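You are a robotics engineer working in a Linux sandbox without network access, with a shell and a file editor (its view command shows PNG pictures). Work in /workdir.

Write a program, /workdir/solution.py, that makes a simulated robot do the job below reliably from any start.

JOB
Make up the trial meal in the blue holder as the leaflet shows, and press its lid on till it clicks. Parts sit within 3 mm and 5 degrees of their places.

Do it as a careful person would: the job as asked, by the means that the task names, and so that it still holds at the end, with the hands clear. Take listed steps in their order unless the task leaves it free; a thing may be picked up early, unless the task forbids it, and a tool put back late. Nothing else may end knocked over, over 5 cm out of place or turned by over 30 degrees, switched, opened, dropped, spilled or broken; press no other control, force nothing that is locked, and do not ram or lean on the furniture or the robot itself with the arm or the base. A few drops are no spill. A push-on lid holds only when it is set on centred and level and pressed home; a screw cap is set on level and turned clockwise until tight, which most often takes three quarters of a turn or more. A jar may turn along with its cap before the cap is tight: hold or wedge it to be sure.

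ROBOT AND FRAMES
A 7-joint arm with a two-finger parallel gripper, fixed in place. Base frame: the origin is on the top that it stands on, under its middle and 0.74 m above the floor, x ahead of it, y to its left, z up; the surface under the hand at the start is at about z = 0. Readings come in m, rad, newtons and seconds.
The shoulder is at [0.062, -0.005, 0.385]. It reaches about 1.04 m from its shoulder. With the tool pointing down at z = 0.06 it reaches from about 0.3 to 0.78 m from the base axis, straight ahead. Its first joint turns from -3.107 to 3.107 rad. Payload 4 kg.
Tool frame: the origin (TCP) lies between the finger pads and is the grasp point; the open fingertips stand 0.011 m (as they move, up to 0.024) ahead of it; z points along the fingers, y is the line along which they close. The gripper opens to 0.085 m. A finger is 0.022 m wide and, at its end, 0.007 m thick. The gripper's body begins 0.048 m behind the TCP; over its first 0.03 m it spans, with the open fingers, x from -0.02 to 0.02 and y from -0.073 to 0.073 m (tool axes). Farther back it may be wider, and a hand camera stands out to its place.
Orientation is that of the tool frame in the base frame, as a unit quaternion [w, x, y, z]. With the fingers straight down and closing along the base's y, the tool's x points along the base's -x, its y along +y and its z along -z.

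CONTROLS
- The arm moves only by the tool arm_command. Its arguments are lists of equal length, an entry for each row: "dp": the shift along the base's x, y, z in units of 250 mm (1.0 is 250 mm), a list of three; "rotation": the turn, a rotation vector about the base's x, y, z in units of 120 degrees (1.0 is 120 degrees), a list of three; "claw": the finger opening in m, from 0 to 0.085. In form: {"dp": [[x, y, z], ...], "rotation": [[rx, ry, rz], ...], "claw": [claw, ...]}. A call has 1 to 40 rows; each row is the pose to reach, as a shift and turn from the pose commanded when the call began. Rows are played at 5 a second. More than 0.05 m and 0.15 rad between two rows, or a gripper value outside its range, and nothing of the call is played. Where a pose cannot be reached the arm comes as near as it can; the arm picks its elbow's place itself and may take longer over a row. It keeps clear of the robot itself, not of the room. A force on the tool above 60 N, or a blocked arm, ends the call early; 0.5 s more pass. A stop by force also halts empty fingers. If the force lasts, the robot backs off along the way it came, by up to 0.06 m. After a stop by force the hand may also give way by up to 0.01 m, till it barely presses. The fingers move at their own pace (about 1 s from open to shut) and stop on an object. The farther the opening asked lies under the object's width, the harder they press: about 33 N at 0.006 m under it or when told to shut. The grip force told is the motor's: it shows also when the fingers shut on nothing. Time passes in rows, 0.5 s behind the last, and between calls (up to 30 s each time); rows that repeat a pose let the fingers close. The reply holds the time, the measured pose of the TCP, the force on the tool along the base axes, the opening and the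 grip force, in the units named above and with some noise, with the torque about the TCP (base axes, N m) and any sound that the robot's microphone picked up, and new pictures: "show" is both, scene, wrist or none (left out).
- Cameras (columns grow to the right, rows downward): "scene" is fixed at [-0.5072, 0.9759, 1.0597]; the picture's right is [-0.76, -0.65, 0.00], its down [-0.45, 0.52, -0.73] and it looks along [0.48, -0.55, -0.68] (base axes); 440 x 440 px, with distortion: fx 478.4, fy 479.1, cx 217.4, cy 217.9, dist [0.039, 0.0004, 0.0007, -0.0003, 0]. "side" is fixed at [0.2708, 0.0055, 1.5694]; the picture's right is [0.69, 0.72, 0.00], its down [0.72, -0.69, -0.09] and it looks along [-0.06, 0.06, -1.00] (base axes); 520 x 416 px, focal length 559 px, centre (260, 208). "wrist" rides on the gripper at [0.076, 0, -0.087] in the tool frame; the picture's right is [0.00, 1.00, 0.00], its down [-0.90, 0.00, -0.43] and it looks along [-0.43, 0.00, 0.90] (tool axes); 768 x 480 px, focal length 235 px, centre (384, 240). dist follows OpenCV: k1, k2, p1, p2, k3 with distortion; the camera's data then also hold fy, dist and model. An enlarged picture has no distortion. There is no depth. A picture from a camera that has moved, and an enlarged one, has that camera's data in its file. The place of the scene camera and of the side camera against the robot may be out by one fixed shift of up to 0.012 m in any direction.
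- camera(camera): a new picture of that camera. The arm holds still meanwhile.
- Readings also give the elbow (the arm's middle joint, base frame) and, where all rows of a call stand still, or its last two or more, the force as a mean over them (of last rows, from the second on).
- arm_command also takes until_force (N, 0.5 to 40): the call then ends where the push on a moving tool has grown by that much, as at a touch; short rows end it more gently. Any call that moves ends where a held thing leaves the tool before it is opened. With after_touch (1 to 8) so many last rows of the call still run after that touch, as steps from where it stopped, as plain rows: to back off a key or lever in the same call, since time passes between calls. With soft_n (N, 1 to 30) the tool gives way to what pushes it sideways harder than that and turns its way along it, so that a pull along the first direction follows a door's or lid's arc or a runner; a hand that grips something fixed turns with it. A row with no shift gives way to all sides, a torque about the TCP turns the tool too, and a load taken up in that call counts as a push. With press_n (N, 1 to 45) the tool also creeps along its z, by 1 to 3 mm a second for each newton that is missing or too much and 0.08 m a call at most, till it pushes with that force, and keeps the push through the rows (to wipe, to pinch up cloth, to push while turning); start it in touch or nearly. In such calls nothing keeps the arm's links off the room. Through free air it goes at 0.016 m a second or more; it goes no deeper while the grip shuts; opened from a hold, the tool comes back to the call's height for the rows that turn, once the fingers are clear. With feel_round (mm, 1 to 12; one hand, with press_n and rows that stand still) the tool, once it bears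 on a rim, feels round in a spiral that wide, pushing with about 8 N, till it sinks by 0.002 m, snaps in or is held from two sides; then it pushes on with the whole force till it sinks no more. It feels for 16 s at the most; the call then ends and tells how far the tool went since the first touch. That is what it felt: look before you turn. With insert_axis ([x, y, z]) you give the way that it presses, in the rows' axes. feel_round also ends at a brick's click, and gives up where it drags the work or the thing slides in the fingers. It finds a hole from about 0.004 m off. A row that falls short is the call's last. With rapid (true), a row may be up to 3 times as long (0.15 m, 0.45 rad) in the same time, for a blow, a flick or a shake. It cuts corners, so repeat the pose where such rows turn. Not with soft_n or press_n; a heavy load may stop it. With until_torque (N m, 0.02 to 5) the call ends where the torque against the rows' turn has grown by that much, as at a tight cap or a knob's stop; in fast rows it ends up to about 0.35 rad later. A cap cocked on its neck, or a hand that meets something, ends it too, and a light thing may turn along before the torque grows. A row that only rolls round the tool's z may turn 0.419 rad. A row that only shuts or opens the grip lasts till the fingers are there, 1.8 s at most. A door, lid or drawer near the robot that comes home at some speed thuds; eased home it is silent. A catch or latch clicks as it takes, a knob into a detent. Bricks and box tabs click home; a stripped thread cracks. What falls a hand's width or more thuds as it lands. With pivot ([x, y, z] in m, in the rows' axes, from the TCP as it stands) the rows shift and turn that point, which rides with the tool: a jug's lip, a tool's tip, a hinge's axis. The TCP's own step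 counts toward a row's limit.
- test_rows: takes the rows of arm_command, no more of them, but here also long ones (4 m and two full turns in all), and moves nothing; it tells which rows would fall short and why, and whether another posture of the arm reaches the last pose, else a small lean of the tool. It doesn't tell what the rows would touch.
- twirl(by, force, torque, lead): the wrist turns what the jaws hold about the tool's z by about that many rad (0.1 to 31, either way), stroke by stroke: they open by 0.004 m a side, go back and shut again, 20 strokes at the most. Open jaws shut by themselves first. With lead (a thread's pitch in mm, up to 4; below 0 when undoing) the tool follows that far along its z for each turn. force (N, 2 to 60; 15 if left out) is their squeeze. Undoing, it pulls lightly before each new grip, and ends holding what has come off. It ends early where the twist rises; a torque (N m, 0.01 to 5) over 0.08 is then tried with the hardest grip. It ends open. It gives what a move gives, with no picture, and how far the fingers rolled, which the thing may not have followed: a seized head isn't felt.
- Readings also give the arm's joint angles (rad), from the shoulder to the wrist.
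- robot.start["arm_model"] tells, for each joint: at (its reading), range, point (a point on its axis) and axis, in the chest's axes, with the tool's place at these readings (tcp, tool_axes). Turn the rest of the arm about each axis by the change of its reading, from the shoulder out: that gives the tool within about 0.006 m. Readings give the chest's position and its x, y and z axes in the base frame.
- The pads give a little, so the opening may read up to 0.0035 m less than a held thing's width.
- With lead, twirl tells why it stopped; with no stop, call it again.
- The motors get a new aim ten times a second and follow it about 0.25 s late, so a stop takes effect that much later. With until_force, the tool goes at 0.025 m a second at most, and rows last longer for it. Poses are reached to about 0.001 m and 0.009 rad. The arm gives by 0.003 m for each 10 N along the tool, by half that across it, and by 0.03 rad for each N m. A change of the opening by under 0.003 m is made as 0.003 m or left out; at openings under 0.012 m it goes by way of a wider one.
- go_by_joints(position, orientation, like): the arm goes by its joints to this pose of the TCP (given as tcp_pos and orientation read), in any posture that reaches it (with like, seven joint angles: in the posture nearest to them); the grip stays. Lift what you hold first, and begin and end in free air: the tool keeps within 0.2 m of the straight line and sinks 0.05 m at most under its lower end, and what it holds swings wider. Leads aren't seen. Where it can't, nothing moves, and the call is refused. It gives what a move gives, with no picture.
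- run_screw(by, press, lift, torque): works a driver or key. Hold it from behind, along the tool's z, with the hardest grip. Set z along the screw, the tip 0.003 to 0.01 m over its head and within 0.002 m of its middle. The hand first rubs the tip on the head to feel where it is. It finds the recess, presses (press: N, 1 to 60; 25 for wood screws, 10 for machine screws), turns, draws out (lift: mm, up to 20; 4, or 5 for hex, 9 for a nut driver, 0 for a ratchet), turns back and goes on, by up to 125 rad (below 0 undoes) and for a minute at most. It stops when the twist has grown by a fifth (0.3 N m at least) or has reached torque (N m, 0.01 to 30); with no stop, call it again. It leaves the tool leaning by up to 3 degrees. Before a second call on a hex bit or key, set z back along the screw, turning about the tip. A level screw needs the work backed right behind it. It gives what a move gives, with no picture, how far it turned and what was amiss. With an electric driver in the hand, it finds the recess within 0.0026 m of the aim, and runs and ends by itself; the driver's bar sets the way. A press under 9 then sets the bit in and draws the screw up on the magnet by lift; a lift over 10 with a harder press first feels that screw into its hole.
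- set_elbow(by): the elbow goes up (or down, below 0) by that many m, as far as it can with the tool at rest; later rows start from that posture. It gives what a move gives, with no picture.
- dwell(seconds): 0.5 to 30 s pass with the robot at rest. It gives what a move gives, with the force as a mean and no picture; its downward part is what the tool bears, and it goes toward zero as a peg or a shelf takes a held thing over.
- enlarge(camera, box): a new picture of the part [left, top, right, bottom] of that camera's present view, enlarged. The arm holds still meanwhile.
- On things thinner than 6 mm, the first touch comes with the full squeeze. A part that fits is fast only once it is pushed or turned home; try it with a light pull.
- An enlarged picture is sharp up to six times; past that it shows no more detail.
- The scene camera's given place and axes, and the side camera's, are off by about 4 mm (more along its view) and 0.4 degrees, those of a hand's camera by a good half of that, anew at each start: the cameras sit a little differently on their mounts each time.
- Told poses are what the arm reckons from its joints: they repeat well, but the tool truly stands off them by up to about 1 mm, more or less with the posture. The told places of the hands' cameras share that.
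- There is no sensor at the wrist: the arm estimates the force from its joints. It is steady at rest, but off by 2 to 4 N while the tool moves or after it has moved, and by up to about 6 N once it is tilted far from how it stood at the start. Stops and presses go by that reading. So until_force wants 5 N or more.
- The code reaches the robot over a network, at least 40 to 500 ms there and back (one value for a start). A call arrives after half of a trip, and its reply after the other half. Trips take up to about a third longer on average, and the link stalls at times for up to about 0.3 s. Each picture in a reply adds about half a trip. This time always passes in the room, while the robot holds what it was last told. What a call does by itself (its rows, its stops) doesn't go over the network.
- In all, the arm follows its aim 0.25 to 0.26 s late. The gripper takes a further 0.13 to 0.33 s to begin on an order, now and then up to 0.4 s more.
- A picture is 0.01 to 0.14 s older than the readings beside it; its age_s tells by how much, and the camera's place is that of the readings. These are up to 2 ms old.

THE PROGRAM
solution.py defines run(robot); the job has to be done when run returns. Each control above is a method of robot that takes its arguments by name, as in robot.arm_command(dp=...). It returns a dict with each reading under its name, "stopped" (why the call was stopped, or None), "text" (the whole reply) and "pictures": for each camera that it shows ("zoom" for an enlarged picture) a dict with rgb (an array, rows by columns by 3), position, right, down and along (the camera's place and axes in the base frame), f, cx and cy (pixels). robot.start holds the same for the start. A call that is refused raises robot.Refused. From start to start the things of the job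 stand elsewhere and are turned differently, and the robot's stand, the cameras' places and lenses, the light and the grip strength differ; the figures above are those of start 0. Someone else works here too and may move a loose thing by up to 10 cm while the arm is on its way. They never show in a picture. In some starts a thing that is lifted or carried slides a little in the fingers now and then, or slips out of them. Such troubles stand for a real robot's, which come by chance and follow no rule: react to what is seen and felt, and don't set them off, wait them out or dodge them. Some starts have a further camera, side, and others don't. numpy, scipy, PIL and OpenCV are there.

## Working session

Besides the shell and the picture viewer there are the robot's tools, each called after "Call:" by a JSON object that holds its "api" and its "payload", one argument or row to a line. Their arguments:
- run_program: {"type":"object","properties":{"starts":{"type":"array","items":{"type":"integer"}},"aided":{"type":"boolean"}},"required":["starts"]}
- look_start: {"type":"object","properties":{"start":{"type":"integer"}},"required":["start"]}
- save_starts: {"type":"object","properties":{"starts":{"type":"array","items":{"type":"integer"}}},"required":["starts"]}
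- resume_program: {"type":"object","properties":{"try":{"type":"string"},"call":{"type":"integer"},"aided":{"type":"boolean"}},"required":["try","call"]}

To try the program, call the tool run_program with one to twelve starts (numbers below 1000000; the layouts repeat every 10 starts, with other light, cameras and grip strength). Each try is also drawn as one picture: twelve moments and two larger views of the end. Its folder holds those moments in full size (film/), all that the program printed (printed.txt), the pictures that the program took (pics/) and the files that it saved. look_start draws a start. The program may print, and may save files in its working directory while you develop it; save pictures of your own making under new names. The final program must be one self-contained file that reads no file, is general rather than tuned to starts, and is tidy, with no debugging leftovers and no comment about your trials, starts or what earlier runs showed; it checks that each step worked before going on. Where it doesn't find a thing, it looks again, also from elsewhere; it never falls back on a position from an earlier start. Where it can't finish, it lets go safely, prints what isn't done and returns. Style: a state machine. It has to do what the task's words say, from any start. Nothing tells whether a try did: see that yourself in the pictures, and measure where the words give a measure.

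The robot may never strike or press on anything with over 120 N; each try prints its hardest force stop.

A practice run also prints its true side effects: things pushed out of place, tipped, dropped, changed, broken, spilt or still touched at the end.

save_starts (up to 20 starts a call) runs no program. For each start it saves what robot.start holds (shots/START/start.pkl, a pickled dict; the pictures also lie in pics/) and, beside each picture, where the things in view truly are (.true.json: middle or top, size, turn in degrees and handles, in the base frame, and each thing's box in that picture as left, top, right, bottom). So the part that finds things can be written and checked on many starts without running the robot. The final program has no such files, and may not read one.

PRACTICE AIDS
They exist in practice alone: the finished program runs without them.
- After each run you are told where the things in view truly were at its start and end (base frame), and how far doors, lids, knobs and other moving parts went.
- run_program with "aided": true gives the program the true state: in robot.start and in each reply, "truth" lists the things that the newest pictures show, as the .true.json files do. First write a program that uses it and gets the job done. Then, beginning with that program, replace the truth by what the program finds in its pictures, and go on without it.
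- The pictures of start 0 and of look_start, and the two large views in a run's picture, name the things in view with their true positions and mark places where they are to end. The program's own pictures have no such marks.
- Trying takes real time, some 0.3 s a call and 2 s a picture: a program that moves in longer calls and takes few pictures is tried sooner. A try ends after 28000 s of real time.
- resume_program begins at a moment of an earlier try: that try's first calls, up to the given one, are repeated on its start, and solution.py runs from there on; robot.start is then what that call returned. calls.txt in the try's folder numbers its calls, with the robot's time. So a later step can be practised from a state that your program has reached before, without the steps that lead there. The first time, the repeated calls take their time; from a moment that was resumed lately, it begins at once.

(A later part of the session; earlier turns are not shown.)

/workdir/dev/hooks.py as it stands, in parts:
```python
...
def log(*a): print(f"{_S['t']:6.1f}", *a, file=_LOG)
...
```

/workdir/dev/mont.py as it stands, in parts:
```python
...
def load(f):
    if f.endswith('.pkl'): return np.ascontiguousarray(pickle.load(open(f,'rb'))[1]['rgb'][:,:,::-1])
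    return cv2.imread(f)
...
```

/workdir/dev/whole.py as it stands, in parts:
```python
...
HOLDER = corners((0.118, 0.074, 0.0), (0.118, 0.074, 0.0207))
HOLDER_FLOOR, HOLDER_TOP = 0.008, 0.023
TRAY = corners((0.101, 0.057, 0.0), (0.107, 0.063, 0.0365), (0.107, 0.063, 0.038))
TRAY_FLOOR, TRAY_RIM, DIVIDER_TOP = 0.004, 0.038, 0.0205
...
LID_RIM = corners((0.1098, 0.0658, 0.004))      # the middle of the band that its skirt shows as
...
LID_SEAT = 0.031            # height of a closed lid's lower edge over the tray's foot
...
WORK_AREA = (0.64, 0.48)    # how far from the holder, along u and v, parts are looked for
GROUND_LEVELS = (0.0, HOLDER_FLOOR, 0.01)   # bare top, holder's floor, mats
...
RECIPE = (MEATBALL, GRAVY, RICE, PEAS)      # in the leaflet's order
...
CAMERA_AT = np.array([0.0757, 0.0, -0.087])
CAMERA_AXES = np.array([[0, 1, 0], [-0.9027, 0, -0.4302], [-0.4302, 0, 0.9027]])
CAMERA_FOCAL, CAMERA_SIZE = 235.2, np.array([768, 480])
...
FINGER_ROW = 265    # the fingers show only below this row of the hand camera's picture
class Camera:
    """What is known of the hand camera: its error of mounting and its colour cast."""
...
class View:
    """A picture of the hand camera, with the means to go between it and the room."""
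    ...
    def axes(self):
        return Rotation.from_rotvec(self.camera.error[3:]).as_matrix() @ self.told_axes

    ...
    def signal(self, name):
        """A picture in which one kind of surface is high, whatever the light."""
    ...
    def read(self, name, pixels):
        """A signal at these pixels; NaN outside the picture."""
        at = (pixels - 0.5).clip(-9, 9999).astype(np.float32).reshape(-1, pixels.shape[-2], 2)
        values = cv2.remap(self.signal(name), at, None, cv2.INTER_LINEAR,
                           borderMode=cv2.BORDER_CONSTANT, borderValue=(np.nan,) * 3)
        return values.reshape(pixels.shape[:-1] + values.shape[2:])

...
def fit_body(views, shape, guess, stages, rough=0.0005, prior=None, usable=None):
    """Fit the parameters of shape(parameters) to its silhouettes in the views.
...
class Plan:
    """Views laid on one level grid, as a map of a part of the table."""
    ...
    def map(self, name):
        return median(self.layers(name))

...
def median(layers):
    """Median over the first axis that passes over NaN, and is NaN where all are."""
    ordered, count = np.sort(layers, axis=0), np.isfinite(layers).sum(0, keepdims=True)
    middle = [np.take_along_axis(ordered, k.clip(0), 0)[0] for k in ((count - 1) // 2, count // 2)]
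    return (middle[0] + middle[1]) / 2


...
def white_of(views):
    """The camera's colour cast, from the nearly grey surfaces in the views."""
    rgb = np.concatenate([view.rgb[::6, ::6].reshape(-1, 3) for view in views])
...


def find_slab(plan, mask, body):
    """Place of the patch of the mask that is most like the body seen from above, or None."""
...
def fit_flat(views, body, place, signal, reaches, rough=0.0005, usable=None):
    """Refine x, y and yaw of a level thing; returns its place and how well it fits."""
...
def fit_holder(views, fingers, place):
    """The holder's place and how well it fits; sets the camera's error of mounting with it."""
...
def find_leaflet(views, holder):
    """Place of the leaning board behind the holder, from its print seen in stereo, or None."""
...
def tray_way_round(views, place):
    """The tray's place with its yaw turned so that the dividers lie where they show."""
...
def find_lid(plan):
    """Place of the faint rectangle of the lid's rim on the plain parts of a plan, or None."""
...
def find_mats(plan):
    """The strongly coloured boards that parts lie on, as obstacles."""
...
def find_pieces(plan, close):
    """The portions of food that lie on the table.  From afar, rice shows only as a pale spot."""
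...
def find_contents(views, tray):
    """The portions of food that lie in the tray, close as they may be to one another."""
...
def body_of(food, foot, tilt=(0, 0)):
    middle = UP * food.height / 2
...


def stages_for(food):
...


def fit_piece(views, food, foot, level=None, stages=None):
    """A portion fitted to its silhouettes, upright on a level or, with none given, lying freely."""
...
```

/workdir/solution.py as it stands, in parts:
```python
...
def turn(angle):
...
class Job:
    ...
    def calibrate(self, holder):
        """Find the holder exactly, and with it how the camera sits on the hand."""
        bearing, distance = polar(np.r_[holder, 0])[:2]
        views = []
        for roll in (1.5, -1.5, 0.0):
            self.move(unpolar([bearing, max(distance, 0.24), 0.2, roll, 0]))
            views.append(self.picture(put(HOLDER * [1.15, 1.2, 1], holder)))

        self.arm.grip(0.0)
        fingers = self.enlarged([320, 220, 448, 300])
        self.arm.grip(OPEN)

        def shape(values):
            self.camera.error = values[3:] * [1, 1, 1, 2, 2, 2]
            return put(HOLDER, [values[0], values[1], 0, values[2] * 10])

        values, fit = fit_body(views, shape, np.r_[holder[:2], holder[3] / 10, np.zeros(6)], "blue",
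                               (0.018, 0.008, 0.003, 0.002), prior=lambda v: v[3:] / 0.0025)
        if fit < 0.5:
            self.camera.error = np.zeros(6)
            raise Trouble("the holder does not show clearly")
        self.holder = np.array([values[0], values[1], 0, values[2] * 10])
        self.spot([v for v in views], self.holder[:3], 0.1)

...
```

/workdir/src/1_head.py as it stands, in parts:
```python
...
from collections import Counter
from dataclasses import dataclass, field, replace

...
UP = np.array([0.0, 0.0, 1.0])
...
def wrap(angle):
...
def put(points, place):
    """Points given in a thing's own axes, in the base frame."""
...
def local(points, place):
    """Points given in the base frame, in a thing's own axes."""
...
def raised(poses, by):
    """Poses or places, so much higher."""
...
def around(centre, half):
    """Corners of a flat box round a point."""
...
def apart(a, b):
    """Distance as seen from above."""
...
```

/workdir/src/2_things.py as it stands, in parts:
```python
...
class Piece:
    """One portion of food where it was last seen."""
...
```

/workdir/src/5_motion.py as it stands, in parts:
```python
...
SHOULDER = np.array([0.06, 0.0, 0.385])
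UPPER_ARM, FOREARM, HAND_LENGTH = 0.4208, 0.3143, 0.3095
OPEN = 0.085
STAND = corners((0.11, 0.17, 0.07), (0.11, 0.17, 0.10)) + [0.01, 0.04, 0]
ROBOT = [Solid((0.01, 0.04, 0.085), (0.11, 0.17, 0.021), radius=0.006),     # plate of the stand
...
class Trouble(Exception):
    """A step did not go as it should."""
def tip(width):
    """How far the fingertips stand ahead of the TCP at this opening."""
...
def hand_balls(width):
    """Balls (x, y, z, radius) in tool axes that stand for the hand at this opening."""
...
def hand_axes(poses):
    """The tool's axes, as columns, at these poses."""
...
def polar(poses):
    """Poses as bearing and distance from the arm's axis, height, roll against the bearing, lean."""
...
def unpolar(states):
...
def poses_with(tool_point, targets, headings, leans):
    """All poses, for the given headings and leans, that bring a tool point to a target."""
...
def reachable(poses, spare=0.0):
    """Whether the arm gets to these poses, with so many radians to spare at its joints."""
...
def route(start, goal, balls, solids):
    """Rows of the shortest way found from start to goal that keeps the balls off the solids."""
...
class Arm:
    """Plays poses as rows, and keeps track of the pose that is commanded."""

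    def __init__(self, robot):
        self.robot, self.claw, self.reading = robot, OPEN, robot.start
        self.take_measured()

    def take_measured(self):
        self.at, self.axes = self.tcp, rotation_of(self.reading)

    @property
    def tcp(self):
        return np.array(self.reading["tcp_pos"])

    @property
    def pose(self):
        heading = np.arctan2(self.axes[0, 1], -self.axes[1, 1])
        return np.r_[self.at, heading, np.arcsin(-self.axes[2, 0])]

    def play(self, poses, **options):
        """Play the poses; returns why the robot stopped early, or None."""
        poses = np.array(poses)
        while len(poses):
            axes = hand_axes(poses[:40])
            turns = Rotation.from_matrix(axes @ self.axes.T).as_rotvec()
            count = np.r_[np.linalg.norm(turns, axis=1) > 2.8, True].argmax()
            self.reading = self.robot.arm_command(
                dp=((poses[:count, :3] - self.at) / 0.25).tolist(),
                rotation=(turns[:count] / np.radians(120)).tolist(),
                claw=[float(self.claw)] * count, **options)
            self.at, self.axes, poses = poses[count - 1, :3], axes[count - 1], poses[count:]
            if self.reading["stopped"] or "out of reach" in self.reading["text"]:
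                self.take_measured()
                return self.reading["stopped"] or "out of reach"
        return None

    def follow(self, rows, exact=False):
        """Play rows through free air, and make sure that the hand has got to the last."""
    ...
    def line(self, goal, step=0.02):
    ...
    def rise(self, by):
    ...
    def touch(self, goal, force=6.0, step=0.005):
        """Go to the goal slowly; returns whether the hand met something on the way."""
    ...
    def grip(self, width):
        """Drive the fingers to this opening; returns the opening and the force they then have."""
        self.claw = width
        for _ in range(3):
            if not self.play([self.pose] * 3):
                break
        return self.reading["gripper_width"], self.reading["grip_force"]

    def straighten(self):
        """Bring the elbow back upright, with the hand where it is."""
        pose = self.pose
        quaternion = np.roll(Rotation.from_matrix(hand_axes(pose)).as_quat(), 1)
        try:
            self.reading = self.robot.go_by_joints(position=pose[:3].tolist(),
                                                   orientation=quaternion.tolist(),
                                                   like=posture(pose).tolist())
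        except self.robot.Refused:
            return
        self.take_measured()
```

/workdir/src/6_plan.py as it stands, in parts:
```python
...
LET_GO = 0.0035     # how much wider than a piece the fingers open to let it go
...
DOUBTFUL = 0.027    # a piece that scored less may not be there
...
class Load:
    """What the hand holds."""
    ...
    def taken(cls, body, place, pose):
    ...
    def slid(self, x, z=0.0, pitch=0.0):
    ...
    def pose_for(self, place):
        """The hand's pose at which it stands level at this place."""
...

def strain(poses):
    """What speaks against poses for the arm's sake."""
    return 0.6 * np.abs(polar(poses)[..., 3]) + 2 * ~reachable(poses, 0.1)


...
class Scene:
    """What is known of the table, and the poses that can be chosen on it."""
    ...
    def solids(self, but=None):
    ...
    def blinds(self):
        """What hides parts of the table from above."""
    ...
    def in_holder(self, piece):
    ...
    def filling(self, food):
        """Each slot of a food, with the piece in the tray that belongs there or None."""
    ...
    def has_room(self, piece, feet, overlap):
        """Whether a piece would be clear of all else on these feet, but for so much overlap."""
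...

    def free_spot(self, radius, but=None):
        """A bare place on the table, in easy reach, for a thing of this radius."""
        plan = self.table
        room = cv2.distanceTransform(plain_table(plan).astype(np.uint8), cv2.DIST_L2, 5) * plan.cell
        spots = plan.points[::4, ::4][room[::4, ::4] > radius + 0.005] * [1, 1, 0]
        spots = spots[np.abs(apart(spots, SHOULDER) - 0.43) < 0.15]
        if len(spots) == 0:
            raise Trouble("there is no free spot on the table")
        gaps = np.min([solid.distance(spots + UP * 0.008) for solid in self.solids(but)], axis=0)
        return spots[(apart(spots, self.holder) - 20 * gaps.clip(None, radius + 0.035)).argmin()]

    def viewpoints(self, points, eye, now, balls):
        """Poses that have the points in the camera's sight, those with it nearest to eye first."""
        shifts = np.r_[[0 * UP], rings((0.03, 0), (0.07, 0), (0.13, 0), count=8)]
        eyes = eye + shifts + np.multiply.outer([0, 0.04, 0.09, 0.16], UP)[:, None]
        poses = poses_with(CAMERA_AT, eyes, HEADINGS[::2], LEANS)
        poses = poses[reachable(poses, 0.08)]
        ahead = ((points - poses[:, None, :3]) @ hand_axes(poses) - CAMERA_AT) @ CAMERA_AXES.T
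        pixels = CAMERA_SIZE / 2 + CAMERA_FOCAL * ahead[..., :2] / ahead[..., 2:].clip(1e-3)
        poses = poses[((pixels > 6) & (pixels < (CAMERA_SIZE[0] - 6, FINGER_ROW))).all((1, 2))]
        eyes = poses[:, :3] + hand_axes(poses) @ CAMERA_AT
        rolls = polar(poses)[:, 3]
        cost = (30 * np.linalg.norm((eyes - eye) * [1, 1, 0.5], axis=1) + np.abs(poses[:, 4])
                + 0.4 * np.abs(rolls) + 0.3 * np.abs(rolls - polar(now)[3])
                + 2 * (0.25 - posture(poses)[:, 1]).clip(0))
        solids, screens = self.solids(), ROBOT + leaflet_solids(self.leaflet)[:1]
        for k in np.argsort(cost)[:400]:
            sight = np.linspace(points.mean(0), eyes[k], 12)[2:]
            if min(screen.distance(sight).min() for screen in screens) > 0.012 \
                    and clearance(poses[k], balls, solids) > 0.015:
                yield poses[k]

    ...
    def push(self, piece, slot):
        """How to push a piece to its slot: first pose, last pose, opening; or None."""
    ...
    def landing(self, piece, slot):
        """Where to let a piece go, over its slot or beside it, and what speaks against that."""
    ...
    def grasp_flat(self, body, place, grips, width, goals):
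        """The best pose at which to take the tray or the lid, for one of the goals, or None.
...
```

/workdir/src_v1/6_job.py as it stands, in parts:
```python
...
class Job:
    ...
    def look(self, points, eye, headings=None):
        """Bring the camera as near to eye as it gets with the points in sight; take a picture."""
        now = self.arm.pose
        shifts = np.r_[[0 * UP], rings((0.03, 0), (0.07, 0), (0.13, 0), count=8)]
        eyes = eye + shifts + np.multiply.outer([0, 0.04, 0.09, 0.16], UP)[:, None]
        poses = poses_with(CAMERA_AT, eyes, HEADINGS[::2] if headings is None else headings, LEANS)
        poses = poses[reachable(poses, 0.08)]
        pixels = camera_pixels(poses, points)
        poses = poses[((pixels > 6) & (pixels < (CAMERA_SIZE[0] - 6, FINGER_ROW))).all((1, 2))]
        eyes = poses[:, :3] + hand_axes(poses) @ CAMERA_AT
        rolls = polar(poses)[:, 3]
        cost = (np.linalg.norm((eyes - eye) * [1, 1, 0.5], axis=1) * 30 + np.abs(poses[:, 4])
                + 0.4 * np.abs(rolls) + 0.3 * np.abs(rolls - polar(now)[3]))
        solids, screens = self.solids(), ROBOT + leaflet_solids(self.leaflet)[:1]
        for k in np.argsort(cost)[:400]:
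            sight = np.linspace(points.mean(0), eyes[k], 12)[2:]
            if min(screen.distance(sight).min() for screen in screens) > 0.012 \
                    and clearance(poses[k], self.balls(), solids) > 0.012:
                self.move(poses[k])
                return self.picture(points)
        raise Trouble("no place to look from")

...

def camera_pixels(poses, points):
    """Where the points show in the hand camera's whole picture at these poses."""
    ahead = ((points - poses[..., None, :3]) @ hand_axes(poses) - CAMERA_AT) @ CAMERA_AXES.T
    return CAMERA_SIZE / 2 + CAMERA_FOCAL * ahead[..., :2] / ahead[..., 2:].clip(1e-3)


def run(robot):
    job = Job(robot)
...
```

```bash
cd /workdir; cat > src/7_job.py <<'E'
# ------------------------------------------------------------------------------------ the job

CARRY_HEIGHT = 0.058    # of the underside of what is carried
HOVER_HEIGHT = 0.07     # of the empty fingertips between things
TOLERANCE = 0.003
PUSH_BEYOND, RETAKE_BEYOND = 0.0017, 0.0026     # errors from which a piece is put right
SWEEP = ((60, -15), (25, -15), (-10, -15), (-45, -15), (-80, -15), (-120, -8),
         (-85, 3), (-35, 3), (15, 3), (50, 3), (80, -3))    # bearings and leans, in degrees
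TRAY_GRIPS = [(0.003, 0.003, 0.009, side * np.pi / 2) for side in (1, -1)]      # a divider
LID_GRIPS = [(0.007, 0, 0.0125, 0), (-0.007, 0, 0.0125, np.pi)]                 # the handle
MOST_TROUBLES, MOST_SEARCHES, MOST_TRIES = 20, 4, 5


class Job:
    """A state machine: each state is a method that returns the next one, or None at the end."""

    def __init__(self, robot):
        self.robot, self.arm, self.camera = robot, Arm(robot), Camera(robot.start)
        self.scene = Scene()
        self.seated = self.closed = False
        self.piece = self.slot = self.spot = self.load = self.origin = self.overview = None
        self.searches, self.tries = 0, Counter()

    # ---- moving and looking

    def way_to(self, goal):
        arm = self.arm
        if arm.at[2] > 0.17 and abs(arm.reading["joint angles"][2]) > 0.6:
            arm.straighten()
        return route(arm.pose, goal, self.balls(), self.scene.solids())

    def balls(self):
        balls = hand_balls(max(self.arm.reading["gripper_width"], self.arm.claw))
        return balls if self.load is None else np.r_[balls, self.load.balls()]

    def move(self, goal, exact=False):
        rows = self.way_to(goal)
        if rows is None:
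            raise Trouble("there is no free way for the hand")
        self.arm.follow(rows, exact)

    def descend(self, goal):
        """Go straight down to a pose, feeling for anything in the way."""
        if self.arm.touch(goal):
            raise Trouble("the fingers met something on their way down")

    def let_go(self, width):
        self.arm.grip(width)
        self.load = None
        self.arm.rise(max(0.012, HOVER_HEIGHT + tip(width) - self.arm.at[2]))

    def enlarged(self, box):
        reply = self.robot.enlarge(camera="wrist", box=[int(edge) for edge in box])
        return View(reply["pictures"]["zoom"], self.camera)

    def picture(self, points):
        """An enlarged picture of the hand camera that holds these points."""
        pixels = camera_pixels(self.arm.pose, points)
        return self.enlarged([*pixels.min(0).clip(0, CAMERA_SIZE - 24),
                              *pixels.max(0).clip(24, CAMERA_SIZE)])

    def look(self, points, eye):
        """Bring the camera as near to eye as it gets with the points in sight; take a picture."""
        for pose in itertools.islice(self.scene.viewpoints(points, eye, self.arm.pose, self.balls()), 5):
            rows = self.way_to(pose)
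            if rows is not None:
                self.arm.follow(rows)
                return self.picture(points)
        raise Trouble("there is no place to look from")

    def sweep(self):
        """Pictures of the whole table from high above it."""
        views = []
        for bearing, lean in np.radians(SWEEP):
            eye = put((0.45, 0, 0.62), [SHOULDER[0], 0, 0, bearing])
            self.move(poses_with(CAMERA_AT, eye, [bearing], [lean])[0])
            views.append(self.enlarged([172, 0, 596, FINGER_ROW]))
        return views

    def refresh(self, views, centre, half):
        """Bring the list of loose food up to date round a place; returns what shows there."""
        scene = self.scene
        plan = Plan(views, np.r_[centre[:2], 0.024, 0], (half + 0.035,) * 2, 0.0015)
        seen = [piece for piece in find_pieces(plan, close=True)
                if apart(piece.foot, centre) < half and not (self.seated and scene.in_holder(piece))]
        scene.loose = seen + [piece for piece in scene.loose if apart(piece.foot, centre) > half - 0.01
                              and all(apart(piece.foot, other.foot) > 0.02 for other in seen)]
        return seen

    def slide(self, view, stages, freedoms, usable, rough=0.0005):
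        """How far the load has slid in the fingers (along x, along z, about y), as far as it shows."""
        def shape(values):
            return view.tcp + self.load.slid(*values * scale).points() @ view.tool_axes.T

        scale = np.array([1, 1, 10])[:freedoms]
        values, fit = fit_body([view], shape, np.zeros(freedoms), stages, rough, usable=usable,
                               prior=lambda values: values / 0.002)
        return values * scale * (fit > 0.4)

    # ---- states: getting to know the table

    def begin(self):
        """Find the holder and the leaflet behind it."""
        scene = self.scene
        self.arm.rise(0.42 - self.arm.at[2])
        views = self.sweep()
        self.camera.white = white_of(views)
        plan = Plan(views, np.array([0.25, 0, 0.018, 0]), (0.55, 0.7), 0.003)
        holder = find_slab(plan, plan.map("blue") > 0.06, HOLDER)
        if holder is None:
            raise Trouble("the holder is not in sight")
        holder[3] += np.pi * (local(SHOULDER, holder)[1] > 0)
        scene.leaflet = find_leaflet(views, holder)
        if scene.leaflet is None:
            raise Trouble("the leaflet is not in sight")
        close = self.calibrate(holder)
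        self.take_stock(views, close=False)
        self.refresh(close, scene.holder[:3], 0.1)
        return self.decide

    def calibrate(self, holder):
        """Find the holder exactly, and with it how the camera sits on the hand."""
        bearing, distance = polar(np.r_[holder, 0])[:2]
        views = []
        for roll in (1.5, -1.5, 0.0):
            self.move(unpolar([bearing, max(distance, 0.24), 0.2, roll, 0]))
            views.append(self.picture(put(HOLDER * [1.15, 1.2, 1], holder)))
        self.arm.gauge()
        fingers = self.enlarged([320, 220, 448, 300])
        self.arm.grip(OPEN)
        holder, fit = fit_holder(views, fingers, holder)
        if fit < 0.5:
            self.camera.error = np.zeros(6)
            raise Trouble("the holder does not show clearly")
        self.scene.holder = holder
        return views

    def take_stock(self, views, close):
        scene = self.scene
        scene.table, plan = (Plan(views, raised(scene.holder, height), WORK_AREA, 0.0025, scene.blinds())
                             for height in (0.005, 0.024))
        scene.mats, scene.lid = find_mats(scene.table), find_lid(scene.table)
        scene.loose = [piece for piece in find_pieces(plan, close)
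                       if not (self.seated and scene.in_holder(piece))]
        if not self.seated:
            scene.tray = find_slab(plan, plan.map("dark") > 0.72, TRAY)
        return self.inspect if self.seated else self.decide

    def survey(self):
        """Look over the whole table again."""
        return self.take_stock(self.sweep(), close=False)

    def search(self):
        """Look over the table from close by, patch by patch."""
        views = []
        for column, u in enumerate(np.linspace(-0.54, 0.54, 7)):
            for v in np.array([-0.36, -0.18, 0, 0.18, 0.36])[::1 - column % 2 * 2]:
                centre = put((u, v, 0.012), self.scene.holder)
                with suppress(Trouble):
                    if apart(centre, SHOULDER) > 0.12:
                        views.append(self.look(around(centre, 0.11), centre + UP * 0.28))
        return self.take_stock(views, close=True) if views else self.survey

    def seek(self, name):
        """The state that looks for a missing thing, by turns from afar and from close by."""
        self.searches += 1
        print(f"looking for the {name}")
        if self.searches > MOST_SEARCHES:
            return self.finish
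        return self.survey if self.searches % 2 else self.search

    def decide(self):
        """Choose the next step, in the leaflet's order."""
        scene = self.scene
        self.piece = self.slot = None
        if not self.seated:
            self.piece = next(filter(scene.in_holder, scene.loose), None)
            return self.fetch_food if self.piece else self.fetch_tray
        for food in RECIPE:
            for number, (self.slot, self.piece) in enumerate(scene.filling(food)):
                step = self.put_right(number) if self.piece else self.choose_piece(food)
                if step:
                    self.tries[food, number] += 1
                    return step
        self.piece = self.slot = None
        return self.fetch_lid

    def choose_piece(self, food):
        """Pieces that are awkward to reach go first, while the tray leaves the hand most room."""
        stock = [piece for piece in self.scene.loose if piece.food is food]
        if not stock:
            return self.seek(food.name)
        self.piece = max(stock, key=lambda piece: 100 * min(piece.score, DOUBTFUL)
                         + abs(apart(piece.foot, SHOULDER) - 0.45))
        return self.fetch_food

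    def put_right(self, number):
        """The state that mends the place of the chosen piece in the tray, if one is called for."""
        scene, piece = self.scene, self.piece
        error = apart(piece.foot, self.slot)
        if error < PUSH_BEYOND or self.tries[piece.food, number] > MOST_TRIES:
            return None
        if scene.lies_flat(piece) and scene.push(piece, self.slot):
            return self.nudge
        if error > RETAKE_BEYOND and (not scene.lies_flat(piece) or scene.grasp(piece, self.slot, self.arm.pose)):
            return self.fetch_food
        return None

    # ---- states: the tray

    def take_flat(self, body, place, grips, width, goals):
        """Take the tray or the lid, lift it and note what the hand holds."""
        arm = self.arm
        grasp = self.scene.grasp_flat(body, place, grips, width, goals)
        if grasp is None:
            raise Trouble("there is no room for the fingers")
        arm.grip(width + 0.024)
        self.move(raised(grasp, HOVER_HEIGHT - 0.012), exact=True)
        self.descend(grasp)
        if abs(arm.grip(0.0)[0] - width) > 0.003:
            raise Trouble("the fingers did not shut on it")
        self.load, self.origin, self.searches = Load.taken(body, place, arm.pose), place, 0

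    def lower_flat(self, goal, height, stages, rough):
        """Lower the tray or the lid onto its goal; returns by how much it stopped above it."""
        arm = self.arm

        def beside_hand(view, points):
            return camera_pixels(arm.pose, points)[:, 1] < FINGER_ROW + 60

        self.move(raised(self.load.pose_for(goal), height), exact=True)
        view = self.picture(arm.at + self.load.points() * 1.1 @ arm.axes.T)
        slide = self.slide(view, stages, 3, beside_hand, rough)
        if (np.abs(slide) > (0.0015, 0.003, 0.02)).any():
            self.load = self.load.slid(*slide)
            self.move(raised(self.load.pose_for(goal), height), exact=True)
        home = self.load.pose_for(goal)
        arm.follow(arm.line(raised(home, 0.022)), exact=True)
        arm.touch(raised(home, -0.005))
        return arm.tcp[2] - home[2]

    def fetch_tray(self):
        scene = self.scene
        if scene.tray is None:
            return self.seek("tray")
        view = self.look(put(TRAY * [1.2, 1.3, 1], scene.tray), scene.tray[:3] + UP * 0.27)
        tray, fit = fit_flat([view], TRAY, scene.tray, "dark", (0.015, 0.006, 0.002))
        if fit < 0.7:
            return self.seek("tray")
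        scene.tray = tray_way_round([view], tray)
        self.take_flat(TRAY, scene.tray, TRAY_GRIPS, 0.004, [raised(scene.holder, HOLDER_FLOOR)])
        scene.tray = None
        self.arm.rise(0.05)
        return self.seat_tray

    def seat_tray(self):
        goal = raised(self.scene.holder, HOLDER_FLOOR)
        for _ in range(3):
            if self.lower_flat(goal, 0.04, [("dark", 0.008), ("colour", 0.003)], 0.0005) < 0.005:
                self.let_go(0.02)
                self.scene.tray, self.seated = goal, True
                return self.inspect
            self.arm.rise(0.03)
        raise Trouble("the tray does not go into the holder")

    def inspect(self):
        """Look at the tray in the holder and at what lies in it."""
        scene = self.scene
        view = self.look(put(TRAY * [1.2, 1.3, 1], scene.tray), scene.tray[:3] + UP * 0.27)
        tray, fit = fit_flat([view], TRAY, scene.tray, "dark", (0.005, 0.002))
        if fit < 0.5 or apart(tray, scene.holder) > 0.004:
            self.seated = bool(scene.inside)
            raise Trouble("the tray does not sit in the holder")
        known, scene.inside = scene.inside, []
        for piece in find_contents([view], tray):
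            food = next((other.food for other in known if apart(other.foot, piece.foot) < 0.008
                         and other.food.signal == piece.food.signal), piece.food)
            stages = [(food.signal.replace("grain", "light"), 0.005), ("colour", 0.0025)]
            scene.inside.append(fit_piece([view], food, piece.foot, tray[2] + TRAY_FLOOR, stages))
        scene.tray, self.overview = tray, view
        return self.decide

    # ---- states: the food

    def plan_grasp(self):
        """Choose where the piece is to be let go, and how to take it for that."""
        scene, piece = self.scene, self.piece
        if self.slot is None or np.any(piece.tilt):
            self.spot = scene.free_spot(piece.food.radius, piece)
        else:
            self.spot, self.least = scene.landing(piece, self.slot)
        grasp = scene.grasp(piece, self.spot, self.arm.pose)
        if grasp is None:
            raise Trouble(f"there is no room for the fingers at a {piece.food.name}")
        return grasp

    def measure(self, views):
        """Fit the chosen piece to two views; returns whether they show it, as what it should be."""
        piece, food = self.piece, self.piece.food
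        found = fit_piece(views, food, piece.foot)
        if found.score < 0.4:
            return False
        level = min(GROUND_LEVELS, key=lambda z: abs(z - found.foot[2]))
        if np.hypot(*found.tilt) < 0.2 and abs(level - found.foot[2]) < 0.003:
            found = fit_piece(views, food, found.foot, level)
        piece.foot, piece.tilt = found.foot, found.tilt
        return True

    def fetch_food(self):
        """Look at the chosen piece from two places, and take it."""
        arm, scene, piece, food = self.arm, self.scene, self.piece, self.piece.food
        first, known = self.overview, piece in scene.inside and scene.lies_flat(piece)
        if piece in scene.loose:
            first = self.look(around(piece.middle, 0.045), piece.foot + UP * 0.2)
            seen = [other for other in self.refresh([first], piece.foot, 0.06) if other.food is food]
            if not seen:
                return self.seek(food.name) if piece.score > DOUBTFUL and self.seated else self.decide
            piece = self.piece = min(seen, key=lambda other: apart(other.foot, piece.foot))
            piece.foot = fit_piece([first], food, piece.foot, 0.005).foot
        grasp, arm.claw = self.plan_grasp()
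        for _ in range(3):
            hover = raised(grasp, max(0.04, HOVER_HEIGHT + tip(arm.claw) - grasp[2]))
            self.move(hover)
            if not known and not self.measure([first, self.picture(around(piece.middle, food.radius + 0.012))]):
                raise Trouble(f"a {food.name} does not show clearly")
            grasp, arm.claw = self.plan_grasp()
            if np.abs(wrap(grasp[3:] - hover[3:])).max() < 0.3:
                break
        self.move(raised(grasp, food.height + 0.005 if piece in scene.loose else 0.035), exact=True)
        self.descend(grasp)
        if not arm.hold(food.width, food.squeeze):
            raise Trouble(f"the fingers did not shut on a {food.name}")
        for pieces in (scene.loose, scene.inside):
            pieces[:] = [other for other in pieces if other is not piece]
        self.load = Load.taken(body_of(food, 0 * UP, piece.tilt), np.r_[piece.foot, 0], arm.pose)
        self.load.foot[1] = self.searches = 0
        arm.rise(max(0.02, CARRY_HEIGHT - piece.foot[2]))
        return self.put_aside if self.slot is None or np.any(piece.tilt) else self.place_food

    def carry_food(self, spot):
        """Bring the piece over a spot; returns the pose at which to let it go, and its cost."""
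        release, cost = self.scene.release(self.piece, self.load, spot)
        if not np.isfinite(cost):
            raise Trouble("there is no room to let go")
        foot = release[:3] + hand_axes(release) @ self.load.foot
        self.move(raised(release, max(0.012, CARRY_HEIGHT - foot[2])), exact=True)
        return release

    def place_food(self):
        """Put the piece into the tray, unless it sits so badly in the fingers that it is taken anew."""
        arm, scene, food = self.arm, self.scene, self.piece.food
        if not scene.has_room(Piece(food, self.spot), self.spot, 0.005):
            raise Trouble("its place in the tray is taken")
        release = self.carry_food(self.spot)
        middle = arm.at + arm.axes @ self.load.foot + UP * food.height / 2
        slide = self.slide(self.picture(around(middle, food.radius + 0.016)), stages_for(food), 1,
                           lambda view, points: np.abs((points - view.tcp) @ view.tool_axes[:, 1])
                           < 0.75 * food.radius)[0]
        if abs(slide) > 0.0022:
            return self.put_aside
        self.load = self.load.slid(slide / 2)
        release[:3] -= hand_axes(release)[:, 0] * slide / 2
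        arm.touch(release)
        self.let_go(2 * food.radius + LET_GO)
        scene.inside.append(Piece(food, self.spot))
        return self.inspect

    def put_aside(self):
        """Set down on the table whatever the hand holds."""
        arm, scene, piece = self.arm, self.scene, self.piece
        if piece is None:
            home = self.load.pose_for(self.origin)
            self.move(raised(home, 0.05))
            arm.touch(raised(home, -0.005))
            self.let_go(0.045)
            return self.survey
        spot = scene.free_spot(piece.food.radius)
        arm.touch(self.carry_food(spot))
        self.let_go(2 * piece.food.radius + 0.012)
        scene.loose.append(Piece(piece.food, spot))
        return self.inspect if self.seated else self.decide

    def nudge(self):
        """Push the chosen piece to its slot."""
        arm = self.arm
        first, last, width = self.scene.push(self.piece, self.slot)
        arm.grip(width)
        self.move(raised(first, HOVER_HEIGHT + tip(width) - first[2]))
        arm.follow(arm.line(raised(first, 0.03)), exact=True)
        self.descend(first)
        arm.touch(last, step=0.003)
        self.piece.foot = self.slot
        arm.follow(arm.line(last + (first - last) * 0.0015 / apart(first, last)))
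        self.let_go(width)
        return self.inspect

    # ---- states: the lid

    def fetch_lid(self):
        scene = self.scene
        if not all(scene.lies_flat(piece) for piece in scene.inside):
            return self.finish
        if scene.lid is None:
            return self.seek("lid")
        points = put(LID_RIM * [1.2, 1.3, 1], scene.lid)
        views = [self.look(points, put((u, 0, 0.27), scene.lid)) for u in (0.06, -0.06)]
        lid, fit = fit_flat(views, LID_RIM, scene.lid, "line", (0.012, 0.006), 0.0008)
        if fit < 0.5:
            return self.seek("lid")
        scene.lid = lid
        goals = [raised(scene.tray, LID_SEAT) + [0, 0, 0, yaw] for yaw in (0, np.pi)]
        self.take_flat(LID_RIM, lid, LID_GRIPS, 0.022, goals)
        scene.lid = None
        self.arm.rise(0.06)
        return self.press_lid

    def press_lid(self):
        arm, scene = self.arm, self.scene
        goals = [raised(scene.tray, LID_SEAT) + [0, 0, 0, yaw] for yaw in (0, np.pi)]
        goal = min(goals, key=lambda goal: strain(self.load.pose_for(goal))
                   + 9 * ~reachable(self.load.pose_for(goal)))
        for force in (20, 25, 30):
            if self.lower_flat(goal, 0.045, [("line", 0.008), ("line", 0.005)], 0.0008) < 0.006:
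                arm.touch(raised(arm.pose, -0.015), force, 0.002)
                if arm.clicked:
                    self.let_go(0.045)
                    scene.lid = goal
                    return self.check_lid
            arm.rise(0.03)
        raise Trouble("the lid does not click")

    def check_lid(self):
        scene = self.scene
        view = self.look(put(LID_RIM * [1.2, 1.3, 1], scene.lid), scene.lid[:3] + UP * 0.25)
        lid, fit = fit_flat([view], LID_RIM, scene.lid, "line", (0.006, 0.004), 0.0008)
        self.closed = True
        return self.finish

    # ---- states: trouble, and the end

    def recover(self):
        """Get the hand clear and empty, and look at the table anew."""
        arm = self.arm
        if self.load is not None and arm.holds:
            arm.play(arm.line(raised(arm.pose, 0.02)))
            return self.put_aside
        self.load = None
        if arm.reading["grip_force"] > 1:
            arm.grip(min(arm.reading["gripper_width"] + 0.006, OPEN))
        arm.play(arm.line(raised(arm.pose, max(0.01, 0.12 - arm.at[2]))))
        return self.begin if self.scene.holder is None else self.survey

    def finish(self):
        """Let go of anything held, and tell what is not done."""
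        arm = self.arm
        if self.load is not None and arm.holds:
            with suppress(Trouble):
                arm.touch(raised(arm.pose, 0.015 - arm.at[2]))
            arm.grip(min(arm.reading["gripper_width"] + 0.01, OPEN))
        arm.play(arm.line(raised(arm.pose, max(0.0, 0.16 - arm.at[2]))))
        undone = ["the tray is not in the holder"] * (not self.seated)
        for food in RECIPE * self.seated:
            for slot, piece in self.scene.filling(food):
                if piece is None:
                    undone.append(f"a {food.name} is missing")
                elif apart(piece.foot, slot) > TOLERANCE:
                    undone.append(f"a {food.name} lies {1000 * apart(piece.foot, slot):.1f} mm off its place")
        undone += ["the lid is not on"] * (not self.closed)
        print("Not done: " + "; ".join(undone) if undone else "The meal is made up and its lid is on.")


def run(robot):
    job = Job(robot)
    state, troubles = job.begin, 0
    while state is not None:
        try:
            state = state()
        except (Trouble, robot.Refused) as trouble:
            print(f"{state.__name__}: {trouble}")
            if state == job.finish:
                return
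            troubles += 1
            state = job.recover if troubles < MOST_TROUBLES else job.finish
E
python3 - <<'E'
def sub(f,a,b):
    s=open(f).read(); assert s.count(a)==1,(f,a,s.count(a)); open(f,'w').write(s.replace(a,b))
sub('/workdir/src/1_head.py','from dataclasses','from contextlib import suppress\nfrom dataclasses')
sub('/workdir/src/6_plan.py','''        ahead = ((points - poses[:, None, :3]) @ hand_axes(poses) - CAMERA_AT) @ CAMERA_AXES.T
        pixels = CAMERA_SIZE / 2 + CAMERA_FOCAL * ahead[..., :2] / ahead[..., 2:].clip(1e-3)
''','''        pixels = camera_pixels(poses, points)
''')
sub('/workdir/src/6_plan.py','''def strain(poses):''','''def camera_pixels(poses, points):
    """Where the points show in the hand camera's whole picture at these poses."""
    ahead = ((points - poses[..., None, :3]) @ hand_axes(poses) - CAMERA_AT) @ CAMERA_AXES.T
    return CAMERA_SIZE / 2 + CAMERA_FOCAL * ahead[..., :2] / ahead[..., 2:].clip(1e-3)


def strain(poses):''')
sub('/workdir/src/6_plan.py','''    def free_spot(''','''    def lies_flat(self, piece):
        """Whether a piece in the tray stands on its floor, and not on another or on a divider."""
        return piece.score > 0.45 and self.has_room(piece, piece.foot, 0.0045)

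    def free_spot(''')
sub('/workdir/src/5_motion.py','''        self.robot, self.claw, self.reading = robot, OPEN, robot.start
''','''        self.robot, self.claw, self.reading = robot, OPEN, robot.start
        self.stiffness, self.clicked = 5000.0, False    # of the grip, in N/m; whether a click was heard
''')
sub('/workdir/src/5_motion.py','''    def play(self, poses, **options):
        """Play the poses; returns why the robot stopped early, or None."""
        poses = np.array(poses)
''','''    @property
    def holds(self):
        return self.reading["grip_force"] > 1.0 and self.reading["gripper_width"] > 0.002

    def play(self, poses, **options):
        """Play the poses; returns why the robot stopped early, or None."""
        poses, self.clicked = np.array(poses), False
''')
sub('/workdir/src/5_motion.py','''            if self.reading["stopped"] or''','''            self.clicked |= any(sound in str(self.reading.get("heard")) for sound in ("snap", "click"))
            if self.reading["stopped"] or''')
sub('/workdir/src/5_motion.py','''        return self.reading["gripper_width"], self.reading["grip_force"]
''','''        return self.reading["gripper_width"], self.reading["grip_force"]

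    def gauge(self):
        """Shut the empty fingers, and learn from their force how hard this gripper presses."""
        self.stiffness = max(self.grip(0.0)[1], 5.0) / 0.006

    def hold(self, width, force):
        """Close on a thing of this width with about this force; returns whether it is held."""
        self.grip(width - force * (1 / self.stiffness + PAD_GIVE))
        if not self.holds:
            self.grip(self.claw - 0.003)
        return self.holds
''')
sub('/workdir/src/5_motion.py','OPEN = 0.085\n','OPEN, PAD_GIVE = 0.085, 0.000145     # widest opening; how far the pads give for each newton\n')
E
python3 - <<'E'
import re,glob
for d in sorted(glob.glob('/workdir/runs/01[45]*')):
    L=open(d+'/log.txt').read()
    shut=re.findall(r' w 0\.0(?:00\d)? ([\d.]+) ',L)
    balls=[(float(a),float(b)) for a,b in re.findall(r' w (0\.0(?:29|30)\d*) ([\d.]+) ',L) if float(b)>8][:12]
    import numpy as np
    print(d[-2:],shut[:1],np.round(np.median([f/(w*1000-25.5) for w,f in balls])*6,1) if balls else None)
E
```

```text
30 [] 19.4
31 [] 25.2
32 ['25.4'] 27.8
33 ['19.2'] 11.5
34 ['24.0'] 22.3
35 ['31.1'] 22.4
36 ['34.0'] 18.4
37 ['32.2'] 30.3
38 ['33.2'] 23.6
39 ['27.5'] 22.2
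```

```bash
cd /workdir; python3 - <<'E'
def sub(f,a,b):
    s=open(f).read(); assert s.count(a)==1,(f,a,s.count(a)); open(f,'w').write(s.replace(a,b))
f='/workdir/src/5_motion.py'
s=open(f).read(); a=s.index('    def gauge'); b=s.index('    def straighten')
open(f,'w').write(s[:a]+'''    def hold(self, width, force):
        """Close on a thing of this width with about this force; returns whether it is held."""
        opening, force = self.grip(width - force * (1 / self.stiffness + PAD_GIVE))
        if not self.holds:
            opening, force = self.grip(self.claw - 0.003)
        if self.holds and opening - self.claw > 0.002:
            self.stiffness = force / (opening - self.claw)
        return self.holds

'''+s[b:])
sub(f,"5000.0, False","4500.0, False")
sub('/workdir/src/7_job.py',"self.arm.gauge()","self.arm.grip(0.0)")
sub('/workdir/src/7_job.py',"self.spot, self.least = scene.landing","self.spot, _ = scene.landing")
E
cat > dev/build.sh <<'E'
#!/bin/bash
# dev build (with hooks, and optionally an experiment file) or final build
cd /workdir
join() { for f in src/[0-9]*.py; do cat $f; [ $f != src/7_job.py ] && echo && echo; done | cat -s | awk 'NF==0{b++; next} {if(b){print ""; if($0 ~ /^(def |class |@|# ---)/ && prev !~ /^# ---/ || prev ~ /^    / && $0 ~ /^[A-Z#]/) print ""}; b=0; print; prev=$0}'; }
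if [ "$1" = final ]; then join > solution.py; else
{ join; cat dev/hooks.py; [ -n "$1" ] && cat $1; } > solution.py; fi
python3 -m py_compile solution.py && wc -l solution.py
E
cat > dev/hooks.py <<'E'


# ======================= development hooks (not part of the final program) =======================
import pickle as _pk, sys as _sys, traceback as _tb, json as _json, os as _os, time as _time
np.set_printoptions(precision=4, suppress=True, linewidth=250)
_LOG = open('log.txt', 'w', buffering=1)
_S = dict(n=0, state='', t=0.0, job=None, truth=None)
def log(*a): print(f"{_S['t']:6.1f}", *a, file=_LOG)
class _Spy:
    def __init__(s, r): s.r = r; s.start = r.start; s.Refused = r.Refused; s.calls = 0
    def __getattr__(s, name):
        f = getattr(s.r, name)
        def call(**kw):
            s.calls += 1
            try: o = f(**kw)
            except s.Refused as e:
                log('REFUSED', name, e); raise
            _S['t'] = o.get('time_s', _S['t'])
            if 'truth' in o: _S['truth'] = o['truth']
            if name in ('arm_command', 'go_by_joints'):
                extra = {k: v for k, v in kw.items() if k not in ('dp', 'rotation', 'claw', 'like', 'position', 'orientation')}
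                log(f'  #{s.calls}', name[:3], len(kw.get('dp', [])), extra or '', o['tcp_pos'], 'w', o['gripper_width'], o['grip_force'], 'F', o['wrist_force'], 'q', np.round(o['joint angles'], 2).tolist(), (o['stopped'] or '')[:70], o.get('heard', ''), 'REACH' if 'out of reach' in o['text'] else '')
            for cam, p in o.get('pictures', {}).items():
                j = _S['job']; c = j.scene; n = f"p{s.calls:04d}_{_S['state']}"
                cv2.imwrite(n + '.png', p['rgb'][..., ::-1], [cv2.IMWRITE_PNG_COMPRESSION, 1])
                _pk.dump(dict(pic={k: v for k, v in p.items() if k != 'rgb'}, truth=o.get('truth'), shift=j.camera.shift, error=j.camera.error.copy(), white=j.camera.white, pose=j.arm.pose, width=j.arm.reading['gripper_width'],
                              food=j.piece.food.name if j.piece else None, foot=j.piece.foot.copy() if j.piece else None, slot=j.slot, spot=j.spot, load=None if j.load is None else (j.load.foot.copy(), j.load.yaw, j.load.lean),
                              holder=c.holder, tray=c.tray, lid=c.lid, leaflet=c.leaflet, t=_S['t']), open(n + '.pkl', 'wb'))
                log(f'  #{s.calls} PIC', n)
            return o
        return call
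def _near(name, p):
    T = [t for t in (_S['truth'] or []) if name in t['name']]
    if not T or p is None: return ''
    t = min(T, key=lambda t: apart(t['centre'], p))
    return f"err {np.round((np.array(p[:2]) - t['centre'][:2]) * 1000, 1)} z {t['foot_top_z'][0]} tilt {t['tilt']} yaw {t['yaw']}"
def _uv(p, slot, c): return np.round(((p - slot) @ turn(c.tray[3]))[:2] * 1000, 1).tolist()
def _wrap(name):
    f = getattr(Job, name)
    def state(self):
        c = self.scene
        _S['state'], _S['job'] = name, self; log('STATE', name, (self.piece.food.name, self.piece.foot) if self.piece else ''); c0 = _time.process_time()
        try: return f(self)
        except Trouble as e:
            log('TROUBLE', name, e); raise
        finally:
            if name in ('begin', 'survey', 'search'):
                log(' holder', c.holder, 'err', self.camera.error, 'leaflet', c.leaflet, 'tray', c.tray, 'lid', c.lid, 'mats', [(m.centre, np.round(m.half, 3)) for m in c.mats])
                for p in c.loose: log('   ', p.food.name, p.foot, round(float(p.score), 3), _near(p.food.name, p.foot))
            if name == 'inspect' and self.seated:
                log(' tray', np.round(local(c.tray[:3], c.holder)[:2] * 1000, 1), round(np.degrees(wrap(c.tray[3] - c.holder[3])), 1), _near('tray', c.tray))
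                log(' inside', len(c.inside), ' '.join(f"{fd.name[0]}{k}{_uv(p.foot, s, c)}{'' if p.score > 0.6 else '?%.2f' % p.score}" for fd in RECIPE for k, (s, p) in enumerate(c.filling(fd)) if p))
            if name == 'fetch_food' and self.piece:
                log(' piece', self.piece.foot, np.round(self.piece.tilt, 2), _near(self.piece.food.name, self.piece.foot), 'k', round(self.arm.stiffness), 'lean', round(np.degrees(self.arm.pose[4])), 'foot', self.load and self.load.foot)
            if _time.process_time() - c0 > 3: log(' cpu', round(_time.process_time() - c0, 1))
    state.__name__ = name
    setattr(Job, name, state)
for _n in 'begin survey search fetch_tray seat_tray inspect fetch_food place_food put_aside nudge fetch_lid press_lid check_lid recover finish'.split():
    if hasattr(Job, _n): _wrap(_n)
def _tap(cls, name, show):
    f = getattr(cls, name)
    def g(*a, **k):
        r = f(*a, **k); log('  ', name, show(r, *a)); return r
    setattr(cls, name, g)
_tap(Job, 'slide', lambda r, *a: np.round(r * 1000, 1))
_tap(Job, 'lower_flat', lambda r, *a: round(r * 1000, 1))
_tap(Job, 'carry_food', lambda r, j, spot: f"off {_uv(spot, j.slot, j.scene) if j.slot is not None else spot} drop {1000 * ((r[:3] + hand_axes(r) @ j.load.foot)[2] - spot[2]):.1f} hd {np.degrees(wrap(r[3] - j.scene.holder[3])):.0f} lean {np.degrees(r[4]):.0f}")
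_run = run
def run(robot):
    try: _run(_Spy(robot))
    except Exception:
        log(_tb.format_exc()); print(_tb.format_exc()[-900:])
E
dev/build.sh; sed -n 1,30p solution.py; grep -n -B3 -A2 "^# ---" solution.py | head -60
```

```text
1692 solution.py
"""Make up the trial meal in the blue holder and press its lid on.

All lengths are in metres.  A pose of the hand is [x, y, z, heading, lean]: the heading points
from the fingers to the hand camera, and a positive lean tips the wrist that way.  A flat thing
has a place [x, y, z, yaw]; the tray's own axes are u (to the right, facing the leaflet) and v
(towards the leaflet).
"""
import itertools
from collections import Counter
from contextlib import suppress
from dataclasses import dataclass, field, replace

import cv2
import numpy as np
from scipy import ndimage
from scipy.optimize import linear_sum_assignment
from scipy.spatial.transform import Rotation

UP = np.array([0.0, 0.0, 1.0])


# ---------------------------------------------------------------------------------- geometry

def wrap(angle):
    return (angle + np.pi) % (2 * np.pi) - np.pi


def turn(angle):
    return Rotation.from_rotvec(angle * UP).as_matrix()

19-UP = np.array([0.0, 0.0, 1.0])
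20-
21-
22:# ---------------------------------------------------------------------------------- geometry
23-
24-def wrap(angle):
--
86-        return np.hypot(flat.clip(0), z.clip(0)) + np.maximum(flat, z).clip(None, 0) - self.skin
87-
88-
89:# ------------------------------------------------------------------------ the things of the job
90-
91-HOLDER = corners((0.118, 0.074, 0.0), (0.118, 0.074, 0.0207))
--
189-    return [board, Solid.block(place, (-side, side), (0.0, 0.17), 0.006, 0.005)]
190-
191-
192:# ------------------------------------------------------------------------------------- vision
193-
194-CAMERA_AT = np.array([0.0757, 0.0, -0.087])
--
407-    return Rotation.from_quat(np.roll(reading["orientation"], -1)).as_matrix()
408-
409-
410:# ------------------------------------------------------------------------------ finding things
411-
412-def white_of(views):
--
657-    return Piece(food, values[:3], fit, tuple(values[3:] * 50 * (food is not MEATBALL)))
658-
659-
660:# ------------------------------------------------------------------------------------- motion
661-
662-SHOULDER = np.array([0.06, 0.0, 0.385])
--
898-        self.take_measured()
899-
900-
901:# -------------------------------------------------------------------------------------- plans
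902-
903-HEADINGS = np.radians(np.arange(0, 360, 15))
--
1135-        return best
1136-
1137-
1138:# ------------------------------------------------------------------------------------ the job
1139-
1140-CARRY_HEIGHT = 0.058    # of the underside of what is carried
```

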